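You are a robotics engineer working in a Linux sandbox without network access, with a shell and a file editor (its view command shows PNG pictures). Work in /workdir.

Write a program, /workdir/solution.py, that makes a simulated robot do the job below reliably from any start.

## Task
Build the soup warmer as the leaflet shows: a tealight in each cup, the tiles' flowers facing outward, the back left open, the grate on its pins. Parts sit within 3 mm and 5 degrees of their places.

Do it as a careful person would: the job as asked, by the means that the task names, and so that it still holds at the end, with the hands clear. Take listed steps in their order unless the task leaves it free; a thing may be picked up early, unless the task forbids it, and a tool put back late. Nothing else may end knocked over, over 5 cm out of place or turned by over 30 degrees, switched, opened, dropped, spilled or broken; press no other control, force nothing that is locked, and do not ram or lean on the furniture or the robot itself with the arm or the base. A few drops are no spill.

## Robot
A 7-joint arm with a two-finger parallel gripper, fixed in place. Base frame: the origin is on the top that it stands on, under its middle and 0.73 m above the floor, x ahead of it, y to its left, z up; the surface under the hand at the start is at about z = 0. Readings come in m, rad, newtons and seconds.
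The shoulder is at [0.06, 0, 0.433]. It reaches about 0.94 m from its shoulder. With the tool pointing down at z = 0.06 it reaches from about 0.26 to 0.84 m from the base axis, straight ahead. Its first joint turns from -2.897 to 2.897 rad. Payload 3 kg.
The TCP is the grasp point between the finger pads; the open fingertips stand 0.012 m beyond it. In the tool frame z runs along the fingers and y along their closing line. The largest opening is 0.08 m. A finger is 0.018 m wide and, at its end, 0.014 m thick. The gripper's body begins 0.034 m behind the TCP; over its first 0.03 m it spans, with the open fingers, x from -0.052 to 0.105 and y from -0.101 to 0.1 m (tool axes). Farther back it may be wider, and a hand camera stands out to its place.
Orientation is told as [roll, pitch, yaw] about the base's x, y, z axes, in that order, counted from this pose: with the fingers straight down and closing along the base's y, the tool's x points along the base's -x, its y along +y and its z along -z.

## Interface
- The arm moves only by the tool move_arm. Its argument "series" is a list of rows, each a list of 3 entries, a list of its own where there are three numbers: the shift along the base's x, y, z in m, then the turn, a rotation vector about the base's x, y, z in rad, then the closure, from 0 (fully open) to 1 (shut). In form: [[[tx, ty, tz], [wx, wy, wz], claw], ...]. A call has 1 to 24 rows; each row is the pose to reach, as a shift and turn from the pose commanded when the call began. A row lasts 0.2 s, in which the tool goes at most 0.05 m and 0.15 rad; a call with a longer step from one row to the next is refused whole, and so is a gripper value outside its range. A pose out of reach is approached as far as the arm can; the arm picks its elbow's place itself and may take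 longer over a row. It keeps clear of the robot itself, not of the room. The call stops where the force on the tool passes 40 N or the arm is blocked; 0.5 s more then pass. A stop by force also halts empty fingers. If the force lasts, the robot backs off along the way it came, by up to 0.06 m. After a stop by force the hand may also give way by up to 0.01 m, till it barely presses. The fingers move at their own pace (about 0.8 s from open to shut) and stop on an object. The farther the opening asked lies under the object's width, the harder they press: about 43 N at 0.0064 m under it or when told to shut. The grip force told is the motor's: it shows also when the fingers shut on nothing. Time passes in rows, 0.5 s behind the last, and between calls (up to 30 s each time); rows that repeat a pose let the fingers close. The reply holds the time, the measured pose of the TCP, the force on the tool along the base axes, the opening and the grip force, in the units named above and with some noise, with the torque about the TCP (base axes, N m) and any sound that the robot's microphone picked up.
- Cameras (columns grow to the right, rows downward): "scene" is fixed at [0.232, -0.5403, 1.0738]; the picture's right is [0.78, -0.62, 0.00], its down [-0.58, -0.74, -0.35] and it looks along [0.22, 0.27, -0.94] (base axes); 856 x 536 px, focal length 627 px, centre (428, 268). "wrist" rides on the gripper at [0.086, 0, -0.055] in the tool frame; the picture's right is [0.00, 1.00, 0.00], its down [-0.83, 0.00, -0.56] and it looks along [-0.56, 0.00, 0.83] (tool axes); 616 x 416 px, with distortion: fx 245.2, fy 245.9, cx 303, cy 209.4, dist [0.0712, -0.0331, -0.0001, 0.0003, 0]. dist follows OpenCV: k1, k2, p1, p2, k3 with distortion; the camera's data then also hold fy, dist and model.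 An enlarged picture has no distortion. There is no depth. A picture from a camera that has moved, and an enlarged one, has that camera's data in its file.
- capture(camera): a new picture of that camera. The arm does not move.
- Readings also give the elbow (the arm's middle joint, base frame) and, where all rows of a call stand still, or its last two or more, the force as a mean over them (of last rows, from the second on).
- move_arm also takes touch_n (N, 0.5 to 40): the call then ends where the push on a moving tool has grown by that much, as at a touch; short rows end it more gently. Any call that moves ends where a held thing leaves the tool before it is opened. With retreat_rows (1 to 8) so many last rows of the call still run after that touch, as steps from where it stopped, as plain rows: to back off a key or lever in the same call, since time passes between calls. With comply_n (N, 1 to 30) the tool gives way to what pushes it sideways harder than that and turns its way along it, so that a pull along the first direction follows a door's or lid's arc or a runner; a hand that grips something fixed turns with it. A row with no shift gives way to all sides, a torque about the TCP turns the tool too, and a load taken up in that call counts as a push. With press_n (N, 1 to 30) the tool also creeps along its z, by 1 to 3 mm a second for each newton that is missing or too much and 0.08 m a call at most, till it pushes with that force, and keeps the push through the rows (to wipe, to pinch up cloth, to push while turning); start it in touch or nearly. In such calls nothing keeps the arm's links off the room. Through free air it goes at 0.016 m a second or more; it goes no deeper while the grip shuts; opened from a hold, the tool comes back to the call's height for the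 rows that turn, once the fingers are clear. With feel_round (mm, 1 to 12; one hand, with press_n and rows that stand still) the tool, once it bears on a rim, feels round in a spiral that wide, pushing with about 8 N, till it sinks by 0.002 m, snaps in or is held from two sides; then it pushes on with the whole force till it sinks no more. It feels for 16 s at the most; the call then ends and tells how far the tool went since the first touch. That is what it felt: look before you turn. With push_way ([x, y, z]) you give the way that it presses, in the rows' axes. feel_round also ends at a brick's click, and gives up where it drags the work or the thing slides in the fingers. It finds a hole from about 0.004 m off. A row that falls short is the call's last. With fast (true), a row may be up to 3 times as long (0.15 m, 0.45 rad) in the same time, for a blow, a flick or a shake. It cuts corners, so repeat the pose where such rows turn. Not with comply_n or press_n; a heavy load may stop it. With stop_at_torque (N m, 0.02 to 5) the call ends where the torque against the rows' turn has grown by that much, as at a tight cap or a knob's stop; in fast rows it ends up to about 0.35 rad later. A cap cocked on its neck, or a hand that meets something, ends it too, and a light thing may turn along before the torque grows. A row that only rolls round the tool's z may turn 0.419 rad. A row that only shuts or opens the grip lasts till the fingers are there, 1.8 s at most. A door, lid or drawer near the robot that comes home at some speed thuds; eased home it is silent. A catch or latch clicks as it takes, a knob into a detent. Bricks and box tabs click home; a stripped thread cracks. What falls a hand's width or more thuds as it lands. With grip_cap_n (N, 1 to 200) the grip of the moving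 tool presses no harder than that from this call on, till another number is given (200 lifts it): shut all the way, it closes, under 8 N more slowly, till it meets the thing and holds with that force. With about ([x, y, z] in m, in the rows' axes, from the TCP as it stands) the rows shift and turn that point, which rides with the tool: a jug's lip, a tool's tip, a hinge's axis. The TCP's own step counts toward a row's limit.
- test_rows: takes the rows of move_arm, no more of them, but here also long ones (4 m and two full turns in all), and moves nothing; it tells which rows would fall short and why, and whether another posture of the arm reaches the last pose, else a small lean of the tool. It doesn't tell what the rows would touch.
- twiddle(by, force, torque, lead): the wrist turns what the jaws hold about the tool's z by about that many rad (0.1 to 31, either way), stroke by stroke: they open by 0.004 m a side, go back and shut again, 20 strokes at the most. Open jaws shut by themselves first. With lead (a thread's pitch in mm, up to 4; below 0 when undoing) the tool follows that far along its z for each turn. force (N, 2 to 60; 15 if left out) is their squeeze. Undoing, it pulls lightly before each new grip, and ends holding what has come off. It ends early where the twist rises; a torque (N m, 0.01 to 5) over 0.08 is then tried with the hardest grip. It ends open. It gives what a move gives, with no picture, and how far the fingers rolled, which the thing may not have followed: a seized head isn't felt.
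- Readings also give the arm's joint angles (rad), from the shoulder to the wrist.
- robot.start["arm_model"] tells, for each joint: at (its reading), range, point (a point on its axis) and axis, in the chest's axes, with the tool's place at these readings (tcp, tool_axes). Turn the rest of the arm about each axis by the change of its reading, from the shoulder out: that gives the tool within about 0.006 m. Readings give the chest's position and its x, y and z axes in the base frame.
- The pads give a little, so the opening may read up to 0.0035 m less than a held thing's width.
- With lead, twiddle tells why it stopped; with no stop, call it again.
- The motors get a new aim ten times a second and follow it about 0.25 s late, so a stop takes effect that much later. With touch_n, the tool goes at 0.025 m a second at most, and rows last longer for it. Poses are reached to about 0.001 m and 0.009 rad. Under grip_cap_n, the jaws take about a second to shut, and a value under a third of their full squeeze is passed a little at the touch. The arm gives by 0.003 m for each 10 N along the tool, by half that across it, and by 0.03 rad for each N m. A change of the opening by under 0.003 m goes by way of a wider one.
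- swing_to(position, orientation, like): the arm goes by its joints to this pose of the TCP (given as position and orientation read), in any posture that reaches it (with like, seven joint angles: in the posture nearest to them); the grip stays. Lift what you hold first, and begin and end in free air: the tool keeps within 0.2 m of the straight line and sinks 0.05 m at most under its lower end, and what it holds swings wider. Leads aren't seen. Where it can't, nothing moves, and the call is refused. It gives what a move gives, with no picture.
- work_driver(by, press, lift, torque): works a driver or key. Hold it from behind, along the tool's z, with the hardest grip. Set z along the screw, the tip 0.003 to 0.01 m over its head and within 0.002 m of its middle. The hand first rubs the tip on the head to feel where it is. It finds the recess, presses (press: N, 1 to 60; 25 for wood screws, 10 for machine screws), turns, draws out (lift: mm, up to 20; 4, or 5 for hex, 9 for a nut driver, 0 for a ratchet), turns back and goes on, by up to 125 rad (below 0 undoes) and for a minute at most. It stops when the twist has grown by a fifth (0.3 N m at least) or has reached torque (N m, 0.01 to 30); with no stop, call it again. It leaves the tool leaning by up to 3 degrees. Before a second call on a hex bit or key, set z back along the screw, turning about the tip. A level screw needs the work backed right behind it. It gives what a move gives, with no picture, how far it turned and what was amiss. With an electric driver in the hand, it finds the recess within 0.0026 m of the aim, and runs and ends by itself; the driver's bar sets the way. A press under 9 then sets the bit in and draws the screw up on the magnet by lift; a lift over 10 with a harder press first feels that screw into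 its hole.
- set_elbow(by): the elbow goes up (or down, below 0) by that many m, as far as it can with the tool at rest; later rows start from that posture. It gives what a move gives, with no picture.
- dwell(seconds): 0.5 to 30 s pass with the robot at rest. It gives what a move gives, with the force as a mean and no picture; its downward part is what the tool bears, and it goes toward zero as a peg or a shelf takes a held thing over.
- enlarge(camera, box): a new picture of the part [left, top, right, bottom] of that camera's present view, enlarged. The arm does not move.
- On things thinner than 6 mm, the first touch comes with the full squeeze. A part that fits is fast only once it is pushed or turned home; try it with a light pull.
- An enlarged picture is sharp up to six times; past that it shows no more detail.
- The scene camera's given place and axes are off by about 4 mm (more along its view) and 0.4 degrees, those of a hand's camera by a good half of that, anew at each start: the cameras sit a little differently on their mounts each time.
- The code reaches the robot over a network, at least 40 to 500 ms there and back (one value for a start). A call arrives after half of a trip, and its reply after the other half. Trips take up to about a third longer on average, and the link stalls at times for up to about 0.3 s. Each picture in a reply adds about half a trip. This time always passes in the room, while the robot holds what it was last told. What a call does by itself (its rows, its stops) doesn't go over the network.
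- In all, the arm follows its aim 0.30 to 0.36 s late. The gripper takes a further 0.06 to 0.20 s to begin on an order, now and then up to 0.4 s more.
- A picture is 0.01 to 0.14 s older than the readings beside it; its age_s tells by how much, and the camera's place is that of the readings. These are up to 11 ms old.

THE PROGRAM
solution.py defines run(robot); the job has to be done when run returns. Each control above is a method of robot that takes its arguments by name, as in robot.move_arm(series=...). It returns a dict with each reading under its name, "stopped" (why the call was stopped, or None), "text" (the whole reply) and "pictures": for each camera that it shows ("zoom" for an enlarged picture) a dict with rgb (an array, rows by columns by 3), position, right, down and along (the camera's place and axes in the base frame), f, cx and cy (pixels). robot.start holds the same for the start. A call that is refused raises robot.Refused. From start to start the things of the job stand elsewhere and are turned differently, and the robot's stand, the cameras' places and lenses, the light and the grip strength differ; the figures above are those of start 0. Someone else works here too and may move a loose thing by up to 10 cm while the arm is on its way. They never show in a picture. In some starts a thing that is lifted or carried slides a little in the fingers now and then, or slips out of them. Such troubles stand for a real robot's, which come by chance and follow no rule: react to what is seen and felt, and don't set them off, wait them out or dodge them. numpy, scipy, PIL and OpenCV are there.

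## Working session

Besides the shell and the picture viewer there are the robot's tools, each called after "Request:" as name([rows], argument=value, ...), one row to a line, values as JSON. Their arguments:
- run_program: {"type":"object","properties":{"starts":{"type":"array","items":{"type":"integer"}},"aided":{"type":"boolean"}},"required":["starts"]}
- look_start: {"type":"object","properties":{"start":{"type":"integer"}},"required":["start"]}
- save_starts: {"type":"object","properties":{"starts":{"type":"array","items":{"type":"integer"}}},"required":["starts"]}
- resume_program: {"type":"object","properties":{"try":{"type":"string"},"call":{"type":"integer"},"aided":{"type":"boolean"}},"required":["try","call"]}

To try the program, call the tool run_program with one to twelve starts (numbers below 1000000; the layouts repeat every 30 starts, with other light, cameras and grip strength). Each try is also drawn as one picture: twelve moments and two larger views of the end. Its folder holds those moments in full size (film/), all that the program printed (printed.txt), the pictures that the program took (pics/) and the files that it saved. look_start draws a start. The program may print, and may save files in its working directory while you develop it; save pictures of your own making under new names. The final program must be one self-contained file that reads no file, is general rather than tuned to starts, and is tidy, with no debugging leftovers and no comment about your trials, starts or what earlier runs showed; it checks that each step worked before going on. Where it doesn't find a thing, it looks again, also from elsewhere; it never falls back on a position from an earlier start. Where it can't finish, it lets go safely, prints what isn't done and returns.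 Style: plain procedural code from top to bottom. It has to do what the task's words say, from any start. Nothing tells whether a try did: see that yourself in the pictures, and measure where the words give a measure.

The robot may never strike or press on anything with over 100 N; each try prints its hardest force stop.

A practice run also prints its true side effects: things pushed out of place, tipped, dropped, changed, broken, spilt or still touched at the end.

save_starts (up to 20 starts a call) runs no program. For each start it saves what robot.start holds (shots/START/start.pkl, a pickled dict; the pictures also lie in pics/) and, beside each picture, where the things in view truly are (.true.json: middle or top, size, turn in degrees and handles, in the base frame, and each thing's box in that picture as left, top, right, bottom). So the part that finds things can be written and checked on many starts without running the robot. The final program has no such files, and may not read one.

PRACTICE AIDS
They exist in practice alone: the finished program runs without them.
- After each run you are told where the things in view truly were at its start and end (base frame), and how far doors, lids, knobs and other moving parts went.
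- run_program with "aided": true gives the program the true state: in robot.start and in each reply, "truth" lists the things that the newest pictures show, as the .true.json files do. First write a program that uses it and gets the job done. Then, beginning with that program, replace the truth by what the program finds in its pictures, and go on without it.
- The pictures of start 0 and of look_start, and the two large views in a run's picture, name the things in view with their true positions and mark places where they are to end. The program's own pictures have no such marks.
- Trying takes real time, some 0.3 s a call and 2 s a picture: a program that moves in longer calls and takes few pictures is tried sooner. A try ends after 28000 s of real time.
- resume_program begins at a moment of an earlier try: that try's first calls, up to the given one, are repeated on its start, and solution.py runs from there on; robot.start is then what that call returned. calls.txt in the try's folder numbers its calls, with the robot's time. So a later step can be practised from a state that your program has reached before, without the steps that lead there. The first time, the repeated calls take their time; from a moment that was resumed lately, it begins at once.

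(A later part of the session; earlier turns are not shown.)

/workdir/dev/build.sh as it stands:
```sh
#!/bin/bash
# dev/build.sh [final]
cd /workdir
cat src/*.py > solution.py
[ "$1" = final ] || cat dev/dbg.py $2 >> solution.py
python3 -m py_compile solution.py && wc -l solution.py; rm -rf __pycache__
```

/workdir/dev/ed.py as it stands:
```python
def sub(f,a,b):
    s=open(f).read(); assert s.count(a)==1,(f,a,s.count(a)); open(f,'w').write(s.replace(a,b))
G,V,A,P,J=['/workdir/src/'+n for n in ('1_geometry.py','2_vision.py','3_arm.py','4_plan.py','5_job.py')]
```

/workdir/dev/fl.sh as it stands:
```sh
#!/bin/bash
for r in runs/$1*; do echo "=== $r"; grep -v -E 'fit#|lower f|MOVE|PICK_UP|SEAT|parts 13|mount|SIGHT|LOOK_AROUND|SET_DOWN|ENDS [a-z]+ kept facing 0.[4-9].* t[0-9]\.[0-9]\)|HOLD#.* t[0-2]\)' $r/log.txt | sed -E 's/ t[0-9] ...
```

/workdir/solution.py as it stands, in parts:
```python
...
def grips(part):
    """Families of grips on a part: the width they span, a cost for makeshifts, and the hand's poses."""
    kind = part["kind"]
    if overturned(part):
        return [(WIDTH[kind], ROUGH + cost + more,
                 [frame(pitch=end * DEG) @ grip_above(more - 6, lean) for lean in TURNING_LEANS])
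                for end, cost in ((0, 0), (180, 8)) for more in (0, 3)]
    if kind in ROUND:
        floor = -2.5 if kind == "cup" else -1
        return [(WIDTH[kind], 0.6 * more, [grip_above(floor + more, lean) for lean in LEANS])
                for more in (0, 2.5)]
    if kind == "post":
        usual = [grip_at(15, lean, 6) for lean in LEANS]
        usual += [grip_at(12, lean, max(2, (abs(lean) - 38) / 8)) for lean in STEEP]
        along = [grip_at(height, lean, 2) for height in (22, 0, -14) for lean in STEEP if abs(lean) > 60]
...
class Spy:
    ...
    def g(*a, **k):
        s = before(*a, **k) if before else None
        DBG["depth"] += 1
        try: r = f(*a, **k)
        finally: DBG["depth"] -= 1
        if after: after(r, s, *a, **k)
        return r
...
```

```bash
cd /workdir; dev/fl.sh 035_start289 80 | tail -n +3; dev/fl.sh 035_start292 90 | tail -n +3
```

```text
 23 FAKE cup 2
 23 CHOOSE cup cost 55.3 part (569.5 130.8 9.1 y10.8 t179.7) hand (t29.8) -> (t51.2) SPOT
 36 CHOOSE cup cost 10.0 part (560.6 49.2 22.2 y-40.1 t90.0) hand (t33.2) -> (t45.0) SPOT
 51 FORGET
 51 LOSE cup (578.9 25.4 109.0 y-0.0 t0.0)
 56 DISCOVER cup [54, 56] ['(558.8 44.8 9.0 y7.9 t0.1)E(-0.2 -0.2 -5.0 y0 t167)'] 
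 56 CHOOSE cup cost 20.0 part (558.8 44.8 9.0 y7.9 t0.1) hand (t0.1) -> (t0.0) 
 59 LOCATE cup 1.64 (558.3 44.4 9.0 y22.3 t0.1) E(-0.7 -0.6 -5.0 y0 t167)
 68 HOLD#28 cup True 0.91 [ 0.29 -0.06 -1.98] [-0.02 -2.25 -0. ] E(-1.1 -0.7 -1.8 y0 t180)
 70 HOLD#29 cup True 0.94 [-0.05 0. -0.03] [-0.03 -0.3 -0. ] E(-0.0 -1.0 -2.4 y0 t178)
 73 HOLD#30 cup True 0.94 [ 0.58 0.1 -0.51] [ 0.1 -4.48 0.01] E(-1.1 -1.3 -2.9 y0 t180)
 79 CHOOSE cup cost 20.0 part (714.7 121.0 9.1 y-7.2 t0.2) hand (t0.2) -> (t0.0) 
 96 CHOOSE tealight cost 20.0 part (570.4 294.6 16.3 y3.4 t0.1) hand (t0.1) -> (t0.0) 
112 INSERT False gap 36.6
123 INSERT False gap 36.6
134 INSERT False gap 36.6
141 CHOOSE cup cost 67.4 part (407.7 299.9 26.5 y-0.0 t180.0) hand (t60.0) -> (t24.4) SPOT
145 CHOOSE cup None
145 LOSE cup (408.3 299.7 25.5 y-0.0 t179.9)
145 SURVEY
159 CHOOSE cup None
159 LOSE cup (408.3 299.7 24.3 y-5.3 t179.8)
159 SURVEY
173 CHOOSE cup None
173 LOSE cup (408.4 299.7 25.3 y-5.3 t180.0)
173 SURVEY
187 CHOOSE cup None
188 END cpu 87 t 516 rss 317
 23 FAKE cup 2
 23 CHOOSE cup cost 56.0 part (549.5 200.8 17.1 y-1.1 t179.9) hand (t49.9) -> (t32.8) SPOT
 36 CHOOSE cup cost 10.0 part (540.7 20.6 22.2 y137.0 t90.0) hand (t33.2) -> (t45.0) SPOT
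 50 FORGET
 50 LOSE cup (558.0 -2.3 109.0 y-0.0 t0.0)
 56 DISCOVER cup [54, 56] ['(537.3 16.8 6.5 y11.0 t0.0)E(1.3 -0.2 -2.5 y0 t180)'] 
 56 CHOOSE cup cost 20.0 part (669.4 97.6 9.1 y-15.1 t0.3) hand (t0.3) -> (t0.0) 
 73 CHOOSE cup cost 20.0 part (537.3 16.8 6.5 y11.0 t0.0) hand (t0.0) -> (t0.0) 
 85 HOLD#50 cup True 0.81 [ 1.16 -0.11 -1.73] [-0.07 -4.31 -0. ] E(0.0 -0.1 -1.9 y0 t180)
 87 HOLD#51 cup True 0.97 [0.38 0.02 0.12] [0. 1.48 0. ] E(0.0 -0.1 -2.1 y0 t176)
 90 HOLD#52 cup True 0.92 [0.19 0.08 0.2 ] [0.04 2. 0. ] E(-0.5 0.2 -2.1 y0 t175)
 90 INSERT False gap 44.1
 93 HOLD#54 cup True 0.87 [-0.31 -0.01 0.02] [ 0.06 -0.45 0. ] E(-0.6 0.1 -1.4 y0 t175)
 95 HOLD#55 cup True 0.95 [ 0.04 -0. -0.05] [-0.01 -0.05 -0. ] E(-0.2 -0.5 -2.0 y0 t178)
 98 HOLD#56 cup True 0.89 [ 0.33 -0.08 0.16] [-0. -1.29 -0. ] E(-0.6 -0.5 -1.8 y0 t180)
100 CHOOSE tealight cost 20.0 part (571.1 294.9 16.2 y-7.6 t0.1) hand (t0.1) -> (t0.0) 
116 CHOOSE tealight cost 20.2 part (672.1 296.9 16.0 y8.7 t0.1) hand (t0.1) -> (t0.0) 
132 INSERT False gap 36.3
143 INSERT False gap 36.3
154 INSERT False gap 36.3
161 CHOOSE cup cost 68.2 part (352.0 299.7 26.5 y0.1 t180.0) hand (t30.0) -> (t50.0) SPOT
166 LOCATE cup 1.42 (351.4 299.8 25.8 y0.1 t179.9) E(-0.6 0.8 -0.2 y0 t180)
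166 CHOOSE cup None
166 LOSE cup (351.4 299.8 25.8 y0.1 t179.9)
166 SURVEY
180 CHOOSE cup None
180 LOSE cup (352.9 299.7 23.4 y-2.1 t179.9)
180 SURVEY
194 CHOOSE cup None
194 LOSE cup (352.6 299.5 24.2 y-2.7 t179.9)
194 SURVEY
208 CHOOSE cup None
209 END cpu 94 t 515 rss 337
```

```bash
cd /workdir; cat > /tmp/e2.py <<'EOF'
exec(open('/workdir/dev/ed.py').read())
sub(P, "for end, cost in ((0, 0), (180, 8)) for more in (0, 3)]", "for end, cost in ((0, 0), (180, 8)) for more in (0, 3, 6)]")
EOF
python3 /tmp/e2.py; dev/build.sh debug /tmp/x.py; grep -n '"cap"' solution.py
```

```text
2020 solution.py
2000:    if DBG["n"] > 330: raise RuntimeError("cap")
```

Request:
run_program(starts=[289,292], aided=true)

```text
start 289: the program ran to its end; ended at 663 s after 221 calls; force stops 0; side effects: none; picture: runs/036_start289/film.png
truly, at the start (base frame, m): warmer base middle [0.38, 0.3, 0.011], turned 0.0 degrees; candle cup middle [0.569, 0.13, 0.009], turned 149.0 degrees; tealight middle [0.57, 0.295, 0.016], turned 0.0 degrees; candle cup middle [0.714, 0.121, 0.009], turned 78.0 degrees; tealight middle [0.679, 0.291, 0.016], turned -178.0 degrees; grooved post middle [0.841, 0.225, 0.037], turned -60.0 degrees; grooved post middle [0.826, 0.317, 0.037], turned 162.0 degrees; grooved post middle [0.337, 0.127, 0.037], turned -100.0 degrees; flowered tile middle [0.655, 0.351, 0.033], turned 0.0 degrees; flowered tile middle [0.655, 0.397, 0.033], turned 0.0 degrees; flowered tile middle [0.655, 0.443, 0.033], turned 0.0 degrees; pot grate middle [0.115, 0.36, 0.021], turned 0.0 degrees; parts board middle [0.655, 0.315, 0.011], turned 0.0 degrees
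truly, at the end (base frame, m): warmer base middle [0.38, 0.3, 0.011], turned 0.0 degrees; candle cup middle [0.408, 0.301, 0.026], turned -93.0 degrees; tealight middle [0.353, 0.3, 0.035], turned 71.0 degrees; candle cup middle [0.352, 0.3, 0.026], turned 111.0 degrees; tealight middle [0.408, 0.301, 0.035], turned -162.0 degrees; grooved post middle [0.841, 0.225, 0.037], turned -60.0 degrees; grooved post middle [0.826, 0.317, 0.037], turned 162.0 degrees; grooved post middle [0.287, 0.155, 0.01], turned -104.0 degrees; grooved post middle [0.337, 0.127, 0.037], turned -100.0 degrees; flowered tile middle [0.655, 0.351, 0.033], turned 0.0 degrees; flowered tile middle [0.655, 0.397, 0.033], turned 0.0 degrees; flowered tile middle [0.655, 0.443, 0.033], turned 0.0 degrees; pot grate middle [0.115, 0.36, 0.021], turned 0.0 degrees; parts board middle [0.105, 0.315, 0.011], turned 0.0 degrees; leaflet middle [0.18, 0.572, 0.133], turned 0.0 degrees; parts board middle [0.655, 0.315, 0.011], turned 0.0 degrees
Not done: 4 of 4 posts are not in place.
Not done: 3 of 3 tiles are not in place.
Not done: 1 of 1 grates are not in place.

start 292: the program ran to its end; ended at 353 s after 128 calls; force stops 0; side effects: none; picture: runs/036_start292/film.png
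truly, at the start (base frame, m): warmer base middle [0.38, 0.3, 0.011], turned 0.0 degrees; candle cup middle [0.548, 0.2, 0.017], turned 116.0 degrees; tealight middle [0.57, 0.295, 0.016], turned 0.0 degrees; candle cup middle [0.667, 0.097, 0.009], turned 119.0 degrees; tealight middle [0.671, 0.297, 0.016], turned -138.0 degrees; grooved post middle [0.816, 0.338, 0.037], turned 167.0 degrees; grooved post middle [0.802, 0.227, 0.037], turned 157.0 degrees; grooved post middle [0.329, 0.125, 0.037], turned 148.0 degrees; grooved post middle [0.259, 0.138, 0.037], turned -93.0 degrees; flowered tile middle [0.655, 0.351, 0.033], turned 0.0 degrees; flowered tile middle [0.655, 0.397, 0.033], turned 0.0 degrees; flowered tile middle [0.655, 0.443, 0.033], turned 0.0 degrees; pot grate middle [0.121, 0.356, 0.021], turned -3.0 degrees; leaflet middle [0.18, 0.572, 0.133], turned 0.0 degrees; parts board middle [0.109, 0.312, 0.011], turned -3.0 degrees
truly, at the end (base frame, m): warmer base middle [0.38, 0.3, 0.011], turned 0.0 degrees; candle cup middle [0.408, 0.301, 0.026], turned 1.0 degrees; tealight middle [0.353, 0.299, 0.035], turned 20.0 degrees; candle cup middle [0.352, 0.299, 0.026], turned 162.0 degrees; tealight middle [0.408, 0.301, 0.035], turned -99.0 degrees; grooved post middle [0.816, 0.338, 0.037], turned 167.0 degrees; grooved post middle [0.802, 0.227, 0.037], turned 157.0 degrees; grooved post middle [0.329, 0.125, 0.037], turned 148.0 degrees; grooved post middle [0.259, 0.138, 0.037], turned -93.0 degrees; flowered tile middle [0.655, 0.351, 0.033], turned 0.0 degrees; flowered tile middle [0.655, 0.397, 0.033], turned 0.0 degrees; flowered tile middle [0.655, 0.443, 0.033], turned 0.0 degrees; pot grate middle [0.121, 0.356, 0.021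], turned -3.0 degrees; parts board middle [0.655, 0.315, 0.011], turned 0.0 degrees; parts board middle [0.109, 0.312, 0.011], turned -3.0 degrees; leaflet middle [0.18, 0.572, 0.133], turned 0.0 degrees
Not done: 4 of 4 posts are not in place.
Not done: 3 of 3 tiles are not in place.
Not done: 1 of 1 grates are not in place.
```

```bash
cd /workdir; dev/fl.sh 036_start289 80 | tail -n +3; dev/fl.sh 036_start292 90 | tail -n +3; cp -r src /tmp/src_v15
```

```text
 23 FAKE cup 2
 23 CHOOSE cup cost 55.3 part (569.5 130.8 9.1 y-5.4 t179.7) hand (t29.7) -> (t51.2) SPOT
 36 CHOOSE cup cost 10.0 part (560.5 49.1 22.2 y140.6 t90.0) hand (t33.3) -> (t45.0) SPOT
 51 FORGET
 51 LOSE cup (579.0 24.9 109.0 y-0.0 t0.0)
 56 DISCOVER cup [54, 56] ['(558.1 44.8 9.0 y9.0 t0.1)E(0.1 -0.2 0.0 y0 t180)'] 
 56 CHOOSE cup cost 20.0 part (558.1 44.8 9.0 y9.0 t0.1) hand (t0.1) -> (t0.0) 
 68 HOLD#26 cup True 0.91 [ 0.86 0. -0.32] [ 0.03 -4.33 0. ] E(-1.3 -1.0 -2.8 y0 t180)
 70 HOLD#27 cup True 0.91 [-0.07 -0. 0.26] [0.01 1.16 0. ] E(-0.7 -1.2 -1.9 y0 t176)
 77 CHOOSE cup cost 20.0 part (714.8 121.2 9.1 y11.2 t0.2) hand (t0.2) -> (t0.0) 
 94 CHOOSE tealight cost 20.0 part (570.3 294.5 16.7 y3.0 t0.0) hand (t0.0) -> (t0.0) 
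110 INSERT False gap 36.6
121 INSERT False gap 36.6
132 INSERT False gap 36.6
139 CHOOSE cup cost 60.4 part (408.0 299.6 26.5 y0.0 t180.0) hand (t50.0) -> (t32.8) SPOT
143 CHOOSE cup cost 63.7 part (408.0 299.7 25.6 y0.0 t180.0) hand (t50.0) -> (t30.0) SPOT
153 HOLD#54 cup True 0.72 [-0.82 0.02 -0.52] [-0. 7.15 -0.01] E(-0.0 -0.8 -0.9 y0 t100)
157 HOLD#55 cup True 0.85 [-1.65 0.06 4.03] [ 0.02 17.68 0.01] E(2.7 -0.0 1.7 y0 t100)
161 HOLD#56 cup True 1.00 [-0.53 -0.05 0.96] [0.02 7.58 0. ] E(3.2 0.4 2.2 y0 t100)
163 CHOOSE cup cost 10.8 part (700.5 31.5 22.2 y-169.6 t90.0) hand (t32.2) -> (t45.0) SPOT
167 LOCATE cup 1.75 (741.6 31.2 9.0 y9.9 t0.1) E(0.6 0.2 0.0 y0 t0)
167 CHOOSE cup cost 20.0 part (741.6 31.2 9.0 y9.9 t0.1) hand (t0.1) -> (t0.0) 
185 CHOOSE tealight cost 20.2 part (678.9 290.2 17.2 y-1.1 t0.2) hand (t0.2) -> (t0.0) 
203 CHOOSE tealight cost 22.1 part (558.5 45.5 8.0 y20.3 t0.0) hand (t0.0) -> (t0.0) 
221 END cpu 164 t 663 rss 317
 23 FAKE cup 2
 23 CHOOSE cup cost 56.0 part (549.6 200.8 17.1 y13.1 t179.9) hand (t49.9) -> (t32.8) SPOT
 36 CHOOSE cup cost 10.0 part (540.8 20.9 22.2 y137.1 t90.0) hand (t33.1) -> (t45.0) SPOT
 42 CHOOSE cup cost 10.0 part (537.2 13.7 22.5 y135.8 t90.1) hand (t33.2) -> (t45.0) SPOT
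 50 TRAVEL failed (541.8 18.1 53.3 y2.1 t45.0) (532.4 20.4 202.9 y-44.2 t33.2)
 50 LOSE cup (536.9 14.0 197.1 y136.4 t90.3)
 56 DISCOVER cup [53, 56] ['(536.8 13.3 9.0 y7.4 t0.1)E(1.8 0.3 0.0 y0 t0)'] 
 56 CHOOSE cup cost 20.0 part (536.8 13.3 9.0 y7.4 t0.1) hand (t0.1) -> (t0.0) 
 74 CHOOSE cup cost 20.0 part (669.4 97.5 9.1 y-9.9 t0.3) hand (t0.3) -> (t0.0) 
 95 CHOOSE tealight cost 20.0 part (571.2 295.1 16.0 y-4.7 t0.1) hand (t0.1) -> (t0.0) 
111 CHOOSE tealight cost 20.2 part (672.1 297.1 16.0 y5.9 t0.1) hand (t0.1) -> (t0.0) 
128 END cpu 114 t 352 rss 314
```

```bash
cd /workdir; dev/build.sh final; awk 'length>110' solution.py | wc -l; grep -n -i -E 'truth|DBG|debug|open\(|pickle|trial|start [0-9]' solution.py; python3 -m pyflakes solution.py 2>/dev/null; diff /tmp/src_v14/2_vision.py src/2_vision.py; md5sum solution.py
```

```text
1847 solution.py
0
468c468
<         return pose, merit
---
>         return same_way_up(kind, pose, last), merit
477,479c477
<         # Which end is the top does not show from afar.
<         up = last[-1][:3, 2] if last else np.array([0, 0, 1])
<         guesses = [guess @ frame(pitch=np.pi * (guess[:3, 2] @ up < 0)) for guess in guesses]
---
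>         guesses = [same_way_up(kind, guess, last) for guess in guesses]
481c479,487
<     return (other, other_merit) if other_merit > merit + 0.05 else (pose, merit)
---
>     if other_merit > merit + 0.05:
>         pose, merit = other, other_merit
>     return same_way_up(kind, pose, last), merit
> 
> 
> def same_way_up(kind, pose, last):
>     """Which end of a round part is its top does not show from afar, so it is taken to be as it last was."""
>     up = last[-1][:3, 2] if last else np.array([0, 0, 1])
>     return pose @ frame(pitch=np.pi) if kind in ROUND and pose[:3, 2] @ up < -0.4 else pose
5f181f23f0d596041f2cb3642a39a009  solution.py
```

Request:
run_program(starts=[301,302,303,304,305,306,307,308,309,310,311,312])

```text
start 301: the program ran to its end; ended at 482 s after 243 calls; force stops 0; side effects: none; picture: runs/037_start301/film.png
truly, at the start (base frame, m): warmer base middle [0.552, -0.127, 0.011], turned -45.0 degrees; candle cup middle [0.478, -0.406, 0.009], turned -40.0 degrees; tealight middle [0.674, -0.256, 0.016], turned -46.0 degrees; candle cup middle [0.614, -0.496, 0.009], turned 23.0 degrees; tealight middle [0.755, -0.323, 0.016], turned -10.0 degrees; grooved post middle [0.52, -0.289, 0.01], turned 82.0 degrees; grooved post middle [0.603, -0.354, 0.045], turned 81.0 degrees; grooved post middle [0.384, -0.04, 0.045], turned 41.0 degrees; grooved post middle [0.441, -0.179, 0.037], turned 143.0 degrees; flowered tile middle [0.773, -0.279, 0.033], turned -46.0 degrees; flowered tile middle [0.806, -0.247, 0.033], turned -46.0 degrees; flowered tile middle [0.84, -0.215, 0.033], turned -46.0 degrees; pot grate middle [0.407, 0.103, 0.021], turned -45.0 degrees; leaflet middle [0.615, 0.193, 0.133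], turned -45.0 degrees; parts board middle [0.368, 0.078, 0.011], turned -45.0 degrees
truly, at the end (base frame, m): warmer base middle [0.552, -0.127, 0.011], turned -45.0 degrees; candle cup middle [0.532, -0.107, 0.026], turned -5.0 degrees; tealight middle [0.532, -0.107, 0.035], turned -66.0 degrees; candle cup middle [0.571, -0.147, 0.026], turned 42.0 degrees; tealight middle [0.572, -0.147, 0.035], turned -6.0 degrees; grooved post middle [0.552, -0.035, 0.048], turned 45.0 degrees; grooved post middle [0.644, -0.127, 0.048], turned 135.0 degrees; grooved post middle [0.46, -0.127, 0.048], turned 46.0 degrees; grooved post middle [0.552, -0.219, 0.048], turned 135.0 degrees; flowered tile middle [0.507, -0.173, 0.047], turned -45.0 degrees; flowered tile middle [0.598, -0.173, 0.047], turned 45.0 degrees; flowered tile middle [0.506, -0.08, 0.047], turned -135.0 degrees; pot grate middle [0.552, -0.127, 0.081], turned -45.0 degrees; leaflet middle [0.615, 0.193, 0.133], turned -45.0 degrees; parts board middle [0.747, -0.303, 0.011], turned -46.0 degrees; parts board middle [0.368, 0.078, 0.011], turned -45.0 degrees

start 302: the program ran to its end; ended at 474 s after 245 calls; force stops 0; side effects: none; picture: runs/037_start302/film.png
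truly, at the start (base frame, m): warmer base middle [0.346, -0.127, 0.011], turned -71.0 degrees; candle cup middle [0.422, -0.287, 0.009], turned -44.0 degrees; tealight middle [0.576, -0.159, 0.016], turned -45.0 degrees; candle cup middle [0.583, -0.272, 0.017], turned -45.0 degrees; tealight middle [0.636, -0.219, 0.016], turned -45.0 degrees; grooved post middle [0.768, -0.233, 0.045], turned -140.0 degrees; grooved post middle [0.52, -0.364, 0.037], turned 90.0 degrees; flowered tile middle [0.676, -0.18, 0.033], turned -45.0 degrees; flowered tile middle [0.709, -0.147, 0.033], turned -45.0 degrees; flowered tile middle [0.741, -0.115, 0.033], turned -45.0 degrees; pot grate middle [0.29, 0.215, 0.021], turned -48.0 degrees; parts board middle [0.651, -0.205, 0.011], turned -45.0 degrees
truly, at the end (base frame, m): warmer base middle [0.346, -0.127, 0.011], turned -71.0 degrees; candle cup middle [0.356, -0.154, 0.026], turned -39.0 degrees; tealight middle [0.338, -0.101, 0.035], turned 40.0 degrees; candle cup middle [0.338, -0.101, 0.026], turned -98.0 degrees; tealight middle [0.355, -0.154, 0.035], turned 33.0 degrees; grooved post middle [0.387, -0.044, 0.048], turned -161.0 degrees; grooved post middle [0.428, -0.168, 0.048], turned 109.0 degrees; grooved post middle [0.305, -0.209, 0.048], turned 109.0 degrees; grooved post middle [0.264, -0.086, 0.048], turned -72.0 degrees; flowered tile middle [0.367, -0.189, 0.047], turned 19.0 degrees; flowered tile middle [0.284, -0.148, 0.047], turned -72.0 degrees; flowered tile middle [0.327, -0.065, 0.047], turned -161.0 degrees; pot grate middle [0.346, -0.127, 0.081], turned -71.0 degrees; parts board middle [0.649, -0.206, 0.011], turned -45.0 degrees; parts board middle [0.25, 0.192, 0.011], turned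 -48.0 degrees

start 303: the program ran to its end; ended at 644 s after 296 calls; force stops 0; side effects: none; picture: runs/037_start303/film.png
truly, at the start (base frame, m): warmer base middle [0.41, 0.014, 0.011], turned -45.0 degrees; candle cup middle [0.4, -0.173, 0.013], turned -57.0 degrees; tealight middle [0.474, -0.144, 0.016], turned -8.0 degrees; candle cup middle [0.432, -0.252, 0.009], turned 112.0 degrees; tealight middle [0.584, -0.231, 0.016], turned -173.0 degrees; grooved post middle [0.587, -0.337, 0.045], turned 27.0 degrees; grooved post middle [0.73, -0.262, 0.037], turned -156.0 degrees; grooved post middle [0.255, 0.078, 0.045], turned 152.0 degrees; grooved post middle [0.315, -0.106, 0.037], turned 97.0 degrees; flowered tile middle [0.641, -0.144, 0.033], turned -45.0 degrees; flowered tile middle [0.673, -0.112, 0.033], turned -45.0 degrees; flowered tile middle [0.706, -0.079, 0.033], turned -45.0 degrees; pot grate middle [0.282, 0.23, 0.021], turned -45.0 degrees; leaflet middle [0.461, 0.348, 0.133], turned -45.0 degrees; parts board middle [0.243, 0.206, 0.011], turned -45.0 degrees
truly, at the end (base frame, m): warmer base middle [0.41, 0.014, 0.011], turned -45.0 degrees; candle cup middle [0.391, 0.034, 0.026], turned -85.0 degrees; tealight middle [0.431, -0.006, 0.035], turned 11.0 degrees; candle cup middle [0.431, -0.006, 0.026], turned 146.0 degrees; tealight middle [0.391, 0.034, 0.035], turned 139.0 degrees; grooved post middle [0.411, 0.106, 0.048], turned 45.0 degrees; grooved post middle [0.502, 0.015, 0.048], turned -135.0 degrees; grooved post middle [0.318, 0.014, 0.048], turned 136.0 degrees; grooved post middle [0.41, -0.078, 0.048], turned 135.0 degrees; flowered tile middle [0.457, -0.031, 0.047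], turned 46.0 degrees; flowered tile middle [0.365, 0.06, 0.047], turned -135.0 degrees; flowered tile middle [0.365, -0.032, 0.047], turned -45.0 degrees; pot grate middle [0.41, 0.013, 0.081], turned 135.0 degrees; parts board middle [0.243, 0.206, 0.011], turned -45.0 degrees; leaflet middle [0.461, 0.348, 0.133], turned -45.0 degrees; parts board middle [0.615, -0.17, 0.011], turned -45.0 degrees

start 304: the program ran to its end; ended at 483 s after 244 calls; force stops 0; side effects: none; picture: runs/037_start304/film.png
truly, at the start (base frame, m): warmer base middle [0.481, -0.056, 0.011], turned -45.0 degrees; candle cup middle [0.574, -0.274, 0.017], turned -67.0 degrees; tealight middle [0.439, -0.184, 0.008], turned -57.0 degrees; candle cup middle [0.428, -0.353, 0.009], turned 22.0 degrees; tealight middle [0.676, -0.237, 0.016], turned -152.0 degrees; grooved post middle [0.75, -0.422, 0.037], turned 20.0 degrees; grooved post middle [0.571, -0.38, 0.01], turned -145.0 degrees; grooved post middle [0.345, -0.008, 0.045], turned -116.0 degrees; grooved post middle [0.279, -0.114, 0.037], turned 97.0 degrees; flowered tile middle [0.711, -0.215, 0.033], turned -45.0 degrees; flowered tile middle [0.744, -0.182, 0.033], turned -45.0 degrees; flowered tile middle [0.776, -0.15, 0.033], turned -45.0 degrees; pot grate middle [0.343, 0.165, 0.021], turned -43.0 degrees
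truly, at the end (base frame, m): warmer base middle [0.481, -0.057, 0.011], turned -45.0 degrees; candle cup middle [0.461, -0.037, 0.026], turned -44.0 degrees; tealight middle [0.461, -0.037, 0.035], turned -34.0 degrees; candle cup middle [0.501, -0.076, 0.026], turned 48.0 degrees; tealight middle [0.501, -0.077, 0.035], turned -138.0 degrees; grooved post middle [0.573, -0.057, 0.048], turned 46.0 degrees; grooved post middle [0.481, -0.149, 0.048], turned 135.0 degrees; grooved post middle [0.389, -0.056, 0.048], turned -136.0 degrees; grooved post middle [0.481, 0.035, 0.048], turned 135.0 degrees; flowered tile middle [0.527, -0.103, 0.047], turned 45.0 degrees; flowered tile middle [0.436, -0.103, 0.047], turned -45.0 degrees; flowered tile middle [0.436, -0.01, 0.047], turned -135.0 degrees; pot grate middle [0.481, -0.057, 0.081], turned -45.0 degrees; parts board middle [0.305, 0.139, 0.011], turned -43.0 degrees; leaflet middle [0.531, 0.277, 0.133], turned -45.0 degrees; parts board middle [0.686, -0.24, 0.011], turned -45.0 degrees

start 305: the program ran to its end; ended at 527 s after 254 calls; force stops 0; side effects: none; picture: runs/037_start305/film.png
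truly, at the start (base frame, m): warmer base middle [0.446, -0.092, 0.011], turned -45.0 degrees; candle cup middle [0.469, -0.249, 0.013], turned 65.0 degrees; tealight middle [0.583, -0.232, 0.016], turned -46.0 degrees; candle cup middle [0.497, -0.44, 0.009], turned -50.0 degrees; tealight middle [0.662, -0.336, 0.016], turned -120.0 degrees; grooved post middle [0.612, -0.382, 0.045], turned 83.0 degrees; grooved post middle [0.437, -0.335, 0.037], turned -97.0 degrees; grooved post middle [0.208, 0.187, 0.045], turned -73.0 degrees; grooved post middle [0.303, -0.08, 0.037], turned 4.0 degrees; flowered tile middle [0.682, -0.254, 0.033], turned -46.0 degrees; flowered tile middle [0.715, -0.222, 0.033], turned -46.0 degrees; flowered tile middle [0.748, -0.19, 0.033], turned -46.0 degrees; pot grate middle [0.3, 0.138, 0.021], turned -45.0 degrees
truly, at the end (base frame, m): warmer base middle [0.446, -0.092, 0.011], turned -45.0 degrees; candle cup middle [0.426, -0.071, 0.026], turned 93.0 degrees; tealight middle [0.466, -0.111, 0.035], turned -31.0 degrees; candle cup middle [0.466, -0.112, 0.026], turned -17.0 degrees; tealight middle [0.425, -0.071, 0.035], turned -31.0 degrees; grooved post middle [0.445, -0.184, 0.048], turned 135.0 degrees; grooved post middle [0.537, -0.092, 0.048], turned -45.0 degrees; grooved post middle [0.353, -0.092, 0.048], turned -135.0 degrees; grooved post middle [0.445, 0.0, 0.048], turned 45.0 degrees; flowered tile middle [0.492, -0.137, 0.047], turned 45.0 degrees; flowered tile middle [0.399, -0.137, 0.047], turned -45.0 degrees; flowered tile middle [0.4, -0.046, 0.047], turned -135.0 degrees; pot grate middle [0.446, -0.092, 0.081], turned -45.0 degrees; parts board middle [0.262, 0.113, 0.011], turned -45.0 degrees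; leaflet middle [0.496, 0.242, 0.133], turned -45.0 degrees; parts board middle [0.656, -0.279, 0.011], turned -46.0 degrees

start 306: the program ran to its end; ended at 485 s after 281 calls; force stops 0; side effects: none; picture: runs/037_start306/film.png
truly, at the start (base frame, m): warmer base middle [0.552, -0.127, 0.011], turned -45.0 degrees; candle cup middle [0.551, -0.33, 0.013], turned 111.0 degrees; tealight middle [0.682, -0.265, 0.016], turned -45.0 degrees; candle cup middle [0.599, -0.394, 0.009], turned -93.0 degrees; tealight middle [0.706, -0.342, 0.016], turned -24.0 degrees; grooved post middle [0.581, -0.27, 0.037], turned -77.0 degrees; grooved post middle [0.752, -0.047, 0.037], turned -124.0 degrees; grooved post middle [0.373, -0.145, 0.037], turned -42.0 degrees; grooved post middle [0.426, -0.101, 0.037], turned -52.0 degrees; flowered tile middle [0.782, -0.286, 0.033], turned -45.0 degrees; flowered tile middle [0.815, -0.253, 0.033], turned -45.0 degrees; flowered tile middle [0.847, -0.221, 0.033], turned -45.0 degrees; pot grate middle [0.376, 0.129, 0.021], turned -45.0 degrees; leaflet middle [0.602, 0.206, 0.133], turned -45.0 degrees; parts board middle [0.337, 0.104, 0.011], turned -45.0 degrees
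truly, at the end (base frame, m): warmer base middle [0.552, -0.127, 0.011], turned -45.0 degrees; candle cup middle [0.532, -0.107, 0.026], turned -122.0 degrees; tealight middle [0.572, -0.146, 0.035], turned -46.0 degrees; candle cup middle [0.572, -0.146, 0.026], turned -78.0 degrees; tealight middle [0.533, -0.107, 0.035], turned -5.0 degrees; grooved post middle [0.552, -0.035, 0.048], turned -45.0 degrees; grooved post middle [0.46, -0.127, 0.048], turned -135.0 degrees; grooved post middle [0.552, -0.219, 0.048], turned -45.0 degrees; grooved post middle [0.644, -0.127, 0.048], turned -44.0 degrees; flowered tile middle [0.506, -0.173, 0.047], turned -45.0 degrees; flowered tile middle [0.598, -0.173, 0.047], turned 45.0 degrees; flowered tile middle [0.506, -0.081, 0.047], turned -135.0 degrees; pot grate middle [0.552, -0.127, 0.081], turned -45.0 degrees; leaflet middle [0.602, 0.206, 0.133], turned -45.0 degrees; parts board middle [0.757, -0.311, 0.011], turned -45.0 degrees; parts board middle [0.337, 0.104, 0.011], turned -45.0 degrees

start 307: the program ran to its end; ended at 510 s after 253 calls; force stops 0; side effects: none; picture: runs/037_start307/film.png
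truly, at the start (base frame, m): warmer base middle [0.461, 0.187, 0.011], turned -176.0 degrees; candle cup middle [0.721, 0.076, 0.009], turned -110.0 degrees; tealight middle [0.67, 0.295, 0.016], turned 0.0 degrees; candle cup middle [0.772, 0.232, 0.017], turned -80.0 degrees; tealight middle [0.811, 0.308, 0.016], turned 138.0 degrees; grooved post middle [0.667, 0.203, 0.045], turned -114.0 degrees; grooved post middle [0.659, 0.13, 0.037], turned -30.0 degrees; grooved post middle [0.293, 0.195, 0.045], turned -2.0 degrees; grooved post middle [0.115, 0.326, 0.045], turned -77.0 degrees; flowered tile middle [0.755, 0.351, 0.033], turned 0.0 degrees; flowered tile middle [0.755, 0.397, 0.033], turned 0.0 degrees; flowered tile middle [0.755, 0.443, 0.033], turned 0.0 degrees; pot grate middle [0.215, 0.36, 0.021], turned 0.0 degrees
truly, at the end (base frame, m): warmer base middle [0.461, 0.187, 0.011], turned -176.0 degrees; candle cup middle [0.489, 0.188, 0.026], turned -98.0 degrees; tealight middle [0.489, 0.188, 0.035], turned -1.0 degrees; candle cup middle [0.433, 0.185, 0.026], turned -80.0 degrees; tealight middle [0.433, 0.185, 0.035], turned 92.0 degrees; grooved post middle [0.522, 0.256, 0.048], turned -86.0 degrees; grooved post middle [0.392, 0.247, 0.048], turned 5.0 degrees; grooved post middle [0.401, 0.117, 0.048], turned 3.0 degrees; grooved post middle [0.53, 0.126, 0.048], turned -176.0 degrees; flowered tile middle [0.396, 0.182, 0.047], turned -86.0 degrees; flowered tile middle [0.526, 0.19, 0.047], turned 94.0 degrees; flowered tile middle [0.457, 0.252, 0.047], turned -176.0 degrees; pot grate middle [0.461, 0.186, 0.081], turned 4.0 degrees; parts board middle [0.205, 0.315, 0.011], turned 0.0 degrees; parts board middle [0.755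, 0.315, 0.011], turned 0.0 degrees; leaflet middle [0.292, 0.568, 0.133], turned 0.0 degrees

start 308: the program ran to its end; ended at 529 s after 249 calls; force stops 0; side effects: none; picture: runs/037_start308/film.png
truly, at the start (base frame, m): warmer base middle [0.364, -0.175, 0.011], turned 49.0 degrees; candle cup middle [0.536, -0.239, 0.017], turned 70.0 degrees; tealight middle [0.612, -0.194, 0.016], turned -45.0 degrees; candle cup middle [0.495, -0.396, 0.009], turned 75.0 degrees; tealight middle [0.69, -0.292, 0.016], turned -72.0 degrees; grooved post middle [0.622, -0.295, 0.045], turned -153.0 degrees; grooved post middle [0.842, -0.159, 0.037], turned 118.0 degrees; grooved post middle [0.192, 0.1, 0.047], turned -44.0 degrees; grooved post middle [0.3, -0.038, 0.045], turned -108.0 degrees; flowered tile middle [0.711, -0.215, 0.033], turned -45.0 degrees; flowered tile middle [0.744, -0.182, 0.033], turned -45.0 degrees; flowered tile middle [0.776, -0.15, 0.033], turned -45.0 degrees; pot grate middle [0.333, 0.172, 0.021], turned -44.0 degrees; parts board middle [0.686, -0.24, 0.011], turned -45.0 degrees
truly, at the end (base frame, m): warmer base middle [0.364, -0.175, 0.011], turned 49.0 degrees; candle cup middle [0.383, -0.154, 0.026], turned 70.0 degrees; tealight middle [0.383, -0.155, 0.035], turned -46.0 degrees; candle cup middle [0.346, -0.196, 0.026], turned 79.0 degrees; tealight middle [0.346, -0.197, 0.035], turned -82.0 degrees; grooved post middle [0.457, -0.169, 0.048], turned -131.0 degrees; grooved post middle [0.371, -0.267, 0.048], turned 139.0 degrees; grooved post middle [0.273, -0.181, 0.048], turned -41.0 degrees; grooved post middle [0.359, -0.084, 0.048], turned -131.0 degrees; flowered tile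 middle [0.413, -0.219, 0.047], turned 49.0 degrees; flowered tile middle [0.323, -0.225, 0.047], turned -41.0 degrees; flowered tile middle [0.407, -0.126, 0.047], turned 139.0 degrees; pot grate middle [0.365, -0.175, 0.081], turned -131.0 degrees; parts board middle [0.686, -0.24, 0.011], turned -45.0 degrees; parts board middle [0.294, 0.147, 0.011], turned -44.0 degrees

start 309: the program ran to its end; ended at 419 s after 229 calls; force stops 0; side effects: none; picture: runs/037_start309/film.png
truly, at the start (base frame, m): warmer base middle [0.445, -0.021, 0.011], turned -45.0 degrees; candle cup middle [0.35, -0.263, 0.009], turned 66.0 degrees; tealight middle [0.576, -0.159, 0.016], turned -45.0 degrees; candle cup middle [0.524, -0.329, 0.009], turned -114.0 degrees; tealight middle [0.593, -0.247, 0.016], turned 82.0 degrees; grooved post middle [0.434, -0.223, 0.037], turned -17.0 degrees; grooved post middle [0.81, -0.043, 0.037], turned 99.0 degrees; grooved post middle [0.245, -0.075, 0.037], turned 124.0 degrees; grooved post middle [0.27, 0.068, 0.045], turned -124.0 degrees; flowered tile middle [0.676, -0.179, 0.033], turned -45.0 degrees; flowered tile middle [0.709, -0.147, 0.033], turned -45.0 degrees; flowered tile middle [0.741, -0.114, 0.033], turned -45.0 degrees; pot grate middle [0.3, 0.209, 0.021], turned -45.0 degrees; leaflet middle [0.489, 0.317, 0.133], turned -45.0 degrees; parts board middle [0.651, -0.205, 0.011], turned -45.0 degrees; parts board middle [0.262, 0.184, 0.011], turned -45.0 degrees
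truly, at the end (base frame, m): warmer base middle [0.445, -0.021, 0.011], turned -45.0 degrees; candle cup middle [0.466, -0.04, 0.026], turned 102.0 degrees; tealight middle [0.467, -0.04, 0.035], turned -33.0 degrees; candle cup middle [0.426, -0.001, 0.026], turned -73.0 degrees; tealight middle [0.427, -0.002, 0.035], turned 112.0 degrees; grooved post middle [0.446, 0.071, 0.048], turned 45.0 degrees; grooved post middle [0.538, -0.021, 0.048], turned 134.0 degrees; grooved post middle [0.446, -0.113, 0.048], turned 135.0 degrees; grooved post middle [0.354, -0.021, 0.048], turned -135.0 degrees; flowered tile middle [0.492, -0.067, 0.047], turned 45.0 degrees; flowered tile middle [0.401, -0.067, 0.047], turned -45.0 degrees; flowered tile middle [0.401, 0.026, 0.047], turned -136.0 degrees; pot grate middle [0.446, -0.022, 0.081], turned -45.0 degrees; parts board middle [0.262, 0.184, 0.011], turned -45.0 degrees; parts board middle [0.651, -0.205, 0.011], turned -45.0 degrees; leaflet middle [0.489, 0.317, 0.133], turned -45.0 degrees

start 310: the program ran to its end; ended at 551 s after 275 calls; force stops 0; side effects: none; picture: runs/037_start310/film.png
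truly, at the start (base frame, m): warmer base middle [0.339, -0.172, 0.011], turned -47.0 degrees; candle cup middle [0.604, -0.298, 0.017], turned -179.0 degrees; tealight middle [0.547, -0.219, 0.016], turned 130.0 degrees; candle cup middle [0.515, -0.417, 0.009], turned -76.0 degrees; tealight middle [0.7, -0.279, 0.016], turned -10.0 degrees; grooved post middle [0.601, -0.429, 0.037], turned -101.0 degrees; grooved post middle [0.781, -0.111, 0.037], turned 163.0 degrees; grooved post middle [0.31, 0.021, 0.045], turned 146.0 degrees; grooved post middle [0.266, -0.091, 0.01], turned 144.0 degrees; flowered tile middle [0.723, -0.232, 0.033], turned -46.0 degrees; flowered tile middle [0.756, -0.199, 0.033], turned -46.0 degrees; flowered tile middle [0.789, -0.167, 0.033], turned -46.0 degrees; pot grate middle [0.335, 0.176, 0.021], turned -43.0 degrees
truly, at the end (base frame, m): warmer base middle [0.339, -0.172, 0.011], turned -47.0 degrees; candle cup middle [0.359, -0.192, 0.026], turned 170.0 degrees; tealight middle [0.36, -0.192, 0.035], turned 126.0 degrees; candle cup middle [0.321, -0.151, 0.026], turned 34.0 degrees; tealight middle [0.321, -0.151, 0.035], turned 94.0 degrees; grooved post middle [0.336, -0.263, 0.048], turned -137.0 degrees; grooved post middle [0.342, -0.08, 0.048], turned -137.0 degrees; grooved post middle [0.247, -0.169, 0.048], turned 134.0 degrees; grooved post middle [0.431, -0.175, 0.048], turned 43.0 degrees; flowered tile middle [0.384, -0.219, 0.047], turned 43.0 degrees; flowered tile middle [0.296, -0.124, 0.047], turned -137.0 degrees; pot grate middle [0.34, -0.172, 0.081], turned -47.0 degrees; parts board middle [0.297, 0.15, 0.011], turned -43.0 degrees; parts board middle [0.697, -0.257, 0.011], turned -46.0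 degrees

start 311: the program ran to its end; ended at 469 s after 229 calls; force stops 0; side effects: none; picture: runs/037_start311/film.png
truly, at the start (base frame, m): warmer base middle [0.38, 0.3, 0.011], turned 0.0 degrees; candle cup middle [0.524, 0.197, 0.017], turned 141.0 degrees; tealight middle [0.57, 0.295, 0.016], turned 0.0 degrees; candle cup middle [0.696, 0.184, 0.017], turned -90.0 degrees; tealight middle [0.696, 0.309, 0.016], turned -29.0 degrees; grooved post middle [0.675, 0.133, 0.037], turned -60.0 degrees; grooved post middle [0.698, 0.516, 0.037], turned 18.0 degrees; grooved post middle [0.334, 0.181, 0.037], turned -46.0 degrees; grooved post middle [0.208, 0.242, 0.045], turned -24.0 degrees; flowered tile middle [0.655, 0.351, 0.033], turned 0.0 degrees; flowered tile middle [0.655, 0.397, 0.033], turned 0.0 degrees; flowered tile middle [0.655, 0.443, 0.033], turned 0.0 degrees; pot grate middle [0.115, 0.36, 0.021], turned 0.0 degrees; leaflet middle [0.18, 0.572, 0.133], turned 0.0 degrees; parts board middle [0.105, 0.315, 0.011], turned 0.0 degrees
truly, at the end (base frame, m): warmer base middle [0.38, 0.3, 0.011], turned 0.0 degrees; candle cup middle [0.408, 0.3, 0.026], turned 155.0 degrees; tealight middle [0.352, 0.3, 0.035], turned 20.0 degrees; candle cup middle [0.353, 0.3, 0.026], turned -110.0 degrees; tealight middle [0.408, 0.3, 0.035], turned -10.0 degrees; grooved post middle [0.315, 0.365, 0.048], turned 0.0 degrees; grooved post middle [0.445, 0.235, 0.048], turned -90.0 degrees; grooved post middle [0.445, 0.365, 0.048], turned 0.0 degrees; grooved post middle [0.315, 0.235, 0.048], turned 1.0 degrees; flowered tile middle [0.444, 0.3, 0.047], turned 90.0 degrees; flowered tile middle [0.314,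 0.3, 0.047], turned -90.0 degrees; flowered tile middle [0.38, 0.235, 0.047], turned 0.0 degrees; pot grate middle [0.38, 0.3, 0.081], turned 0.0 degrees; parts board middle [0.105, 0.315, 0.011], turned 0.0 degrees; leaflet middle [0.18, 0.572, 0.133], turned 0.0 degrees; parts board middle [0.655, 0.314, 0.011], turned 0.0 degrees

start 312: the program ran to its end; ended at 527 s after 239 calls; force stops 0; side effects: none; picture: runs/037_start312/film.png
truly, at the start (base frame, m): warmer base middle [0.38, 0.3, 0.011], turned 0.0 degrees; candle cup middle [0.558, 0.19, 0.017], turned -87.0 degrees; tealight middle [0.57, 0.295, 0.016], turned 0.0 degrees; candle cup middle [0.683, 0.179, 0.017], turned -24.0 degrees; tealight middle [0.655, 0.295, 0.016], turned 0.0 degrees; grooved post middle [0.555, 0.13, 0.037], turned -20.0 degrees; grooved post middle [0.819, 0.305, 0.037], turned -21.0 degrees; grooved post middle [0.251, 0.162, 0.037], turned -18.0 degrees; grooved post middle [0.493, 0.125, 0.037], turned -104.0 degrees; flowered tile middle [0.655, 0.351, 0.033], turned 0.0 degrees; flowered tile middle [0.655, 0.397, 0.033], turned 0.0 degrees; flowered tile middle [0.655, 0.443, 0.033], turned 0.0 degrees; pot grate middle [0.115, 0.36, 0.021], turned 0.0 degrees; leaflet middle [0.186, 0.57, 0.133], turned 0.0 degrees; parts board middle [0.105, 0.315, 0.011], turned 0.0 degrees
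truly, at the end (base frame, m): warmer base middle [0.38, 0.3, 0.011], turned 0.0 degrees; candle cup middle [0.351, 0.3, 0.026], turned -29.0 degrees; tealight middle [0.351, 0.3, 0.035], turned 9.0 degrees; candle cup middle [0.408, 0.3, 0.026], turned 2.0 degrees; tealight middle [0.407, 0.3, 0.035], turned 15.0 degrees; grooved post middle [0.445, 0.365, 0.048], turned 0.0 degrees; grooved post middle [0.315, 0.365, 0.048], turned -1.0 degrees; grooved post middle [0.315, 0.235, 0.048], turned 0.0 degrees; grooved post middle [0.445, 0.235, 0.048], turned -90.0 degrees; flowered tile middle [0.445, 0.301, 0.047], turned 90.0 degrees; flowered tile middle [0.314, 0.3, 0.047], turned -90.0 degrees; flowered tile middle [0.38, 0.235, 0.047], turned 0.0 degrees; pot grate middle [0.38, 0.3, 0.081], turned 0.0 degrees; leaflet middle [0.186, 0.57, 0.133], turned 0.0 degrees; parts board middle [0.105, 0.315, 0.011], turned 0.0 degrees; parts board middle [0.655, 0.315, 0.011], turned 0.0 degrees
```

```bash
cd /workdir; md5sum solution.py runs/037_start310/solution.py; for r in runs/037_*; do echo "$r: $(cat $r/printed.txt | wc -c) bytes printed"; done; ls runs/037_start310/film; python3 - <<'EOF'
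import glob,cv2,numpy as np
f=sorted(glob.glob('/workdir/runs/037_start310/pics/*_wrist.png'),key=lambda g:int(g.split('/')[-1].split('_')[0]))
print(f[-5:])
ims=[cv2.imread(x) for x in f[-4:]]
cv2.imwrite('/workdir/v/a.png',np.vstack([np.hstack(ims[:2]),np.hstack(ims[2:])]))
EOF
```

```text
5f181f23f0d596041f2cb3642a39a009  solution.py
5f181f23f0d596041f2cb3642a39a009  runs/037_start310/solution.py
runs/037_start301: 0 bytes printed
runs/037_start302: 0 bytes printed
runs/037_start303: 0 bytes printed
runs/037_start304: 0 bytes printed
runs/037_start305: 0 bytes printed
runs/037_start306: 0 bytes printed
runs/037_start307: 0 bytes printed
runs/037_start308: 0 bytes printed
runs/037_start309: 0 bytes printed
runs/037_start310: 0 bytes printed
runs/037_start311: 0 bytes printed
runs/037_start312: 0 bytes printed
00_0s.png
01_29s.png
02_61s.png
03_86s.png
04_109s.png
05_137s.png
06_184s.png
07_240s.png
08_300s.png
09_372s.png
10_462s.png
11_551s.png
['/workdir/runs/037_start310/pics/290_wrist.png', '/workdir/runs/037_start310/pics/300_wrist.png', '/workdir/runs/037_start310/pics/302_wrist.png', '/workdir/runs/037_start310/pics/304_wrist.png', '/workdir/runs/037_start310/pics/311_wrist.png']
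```

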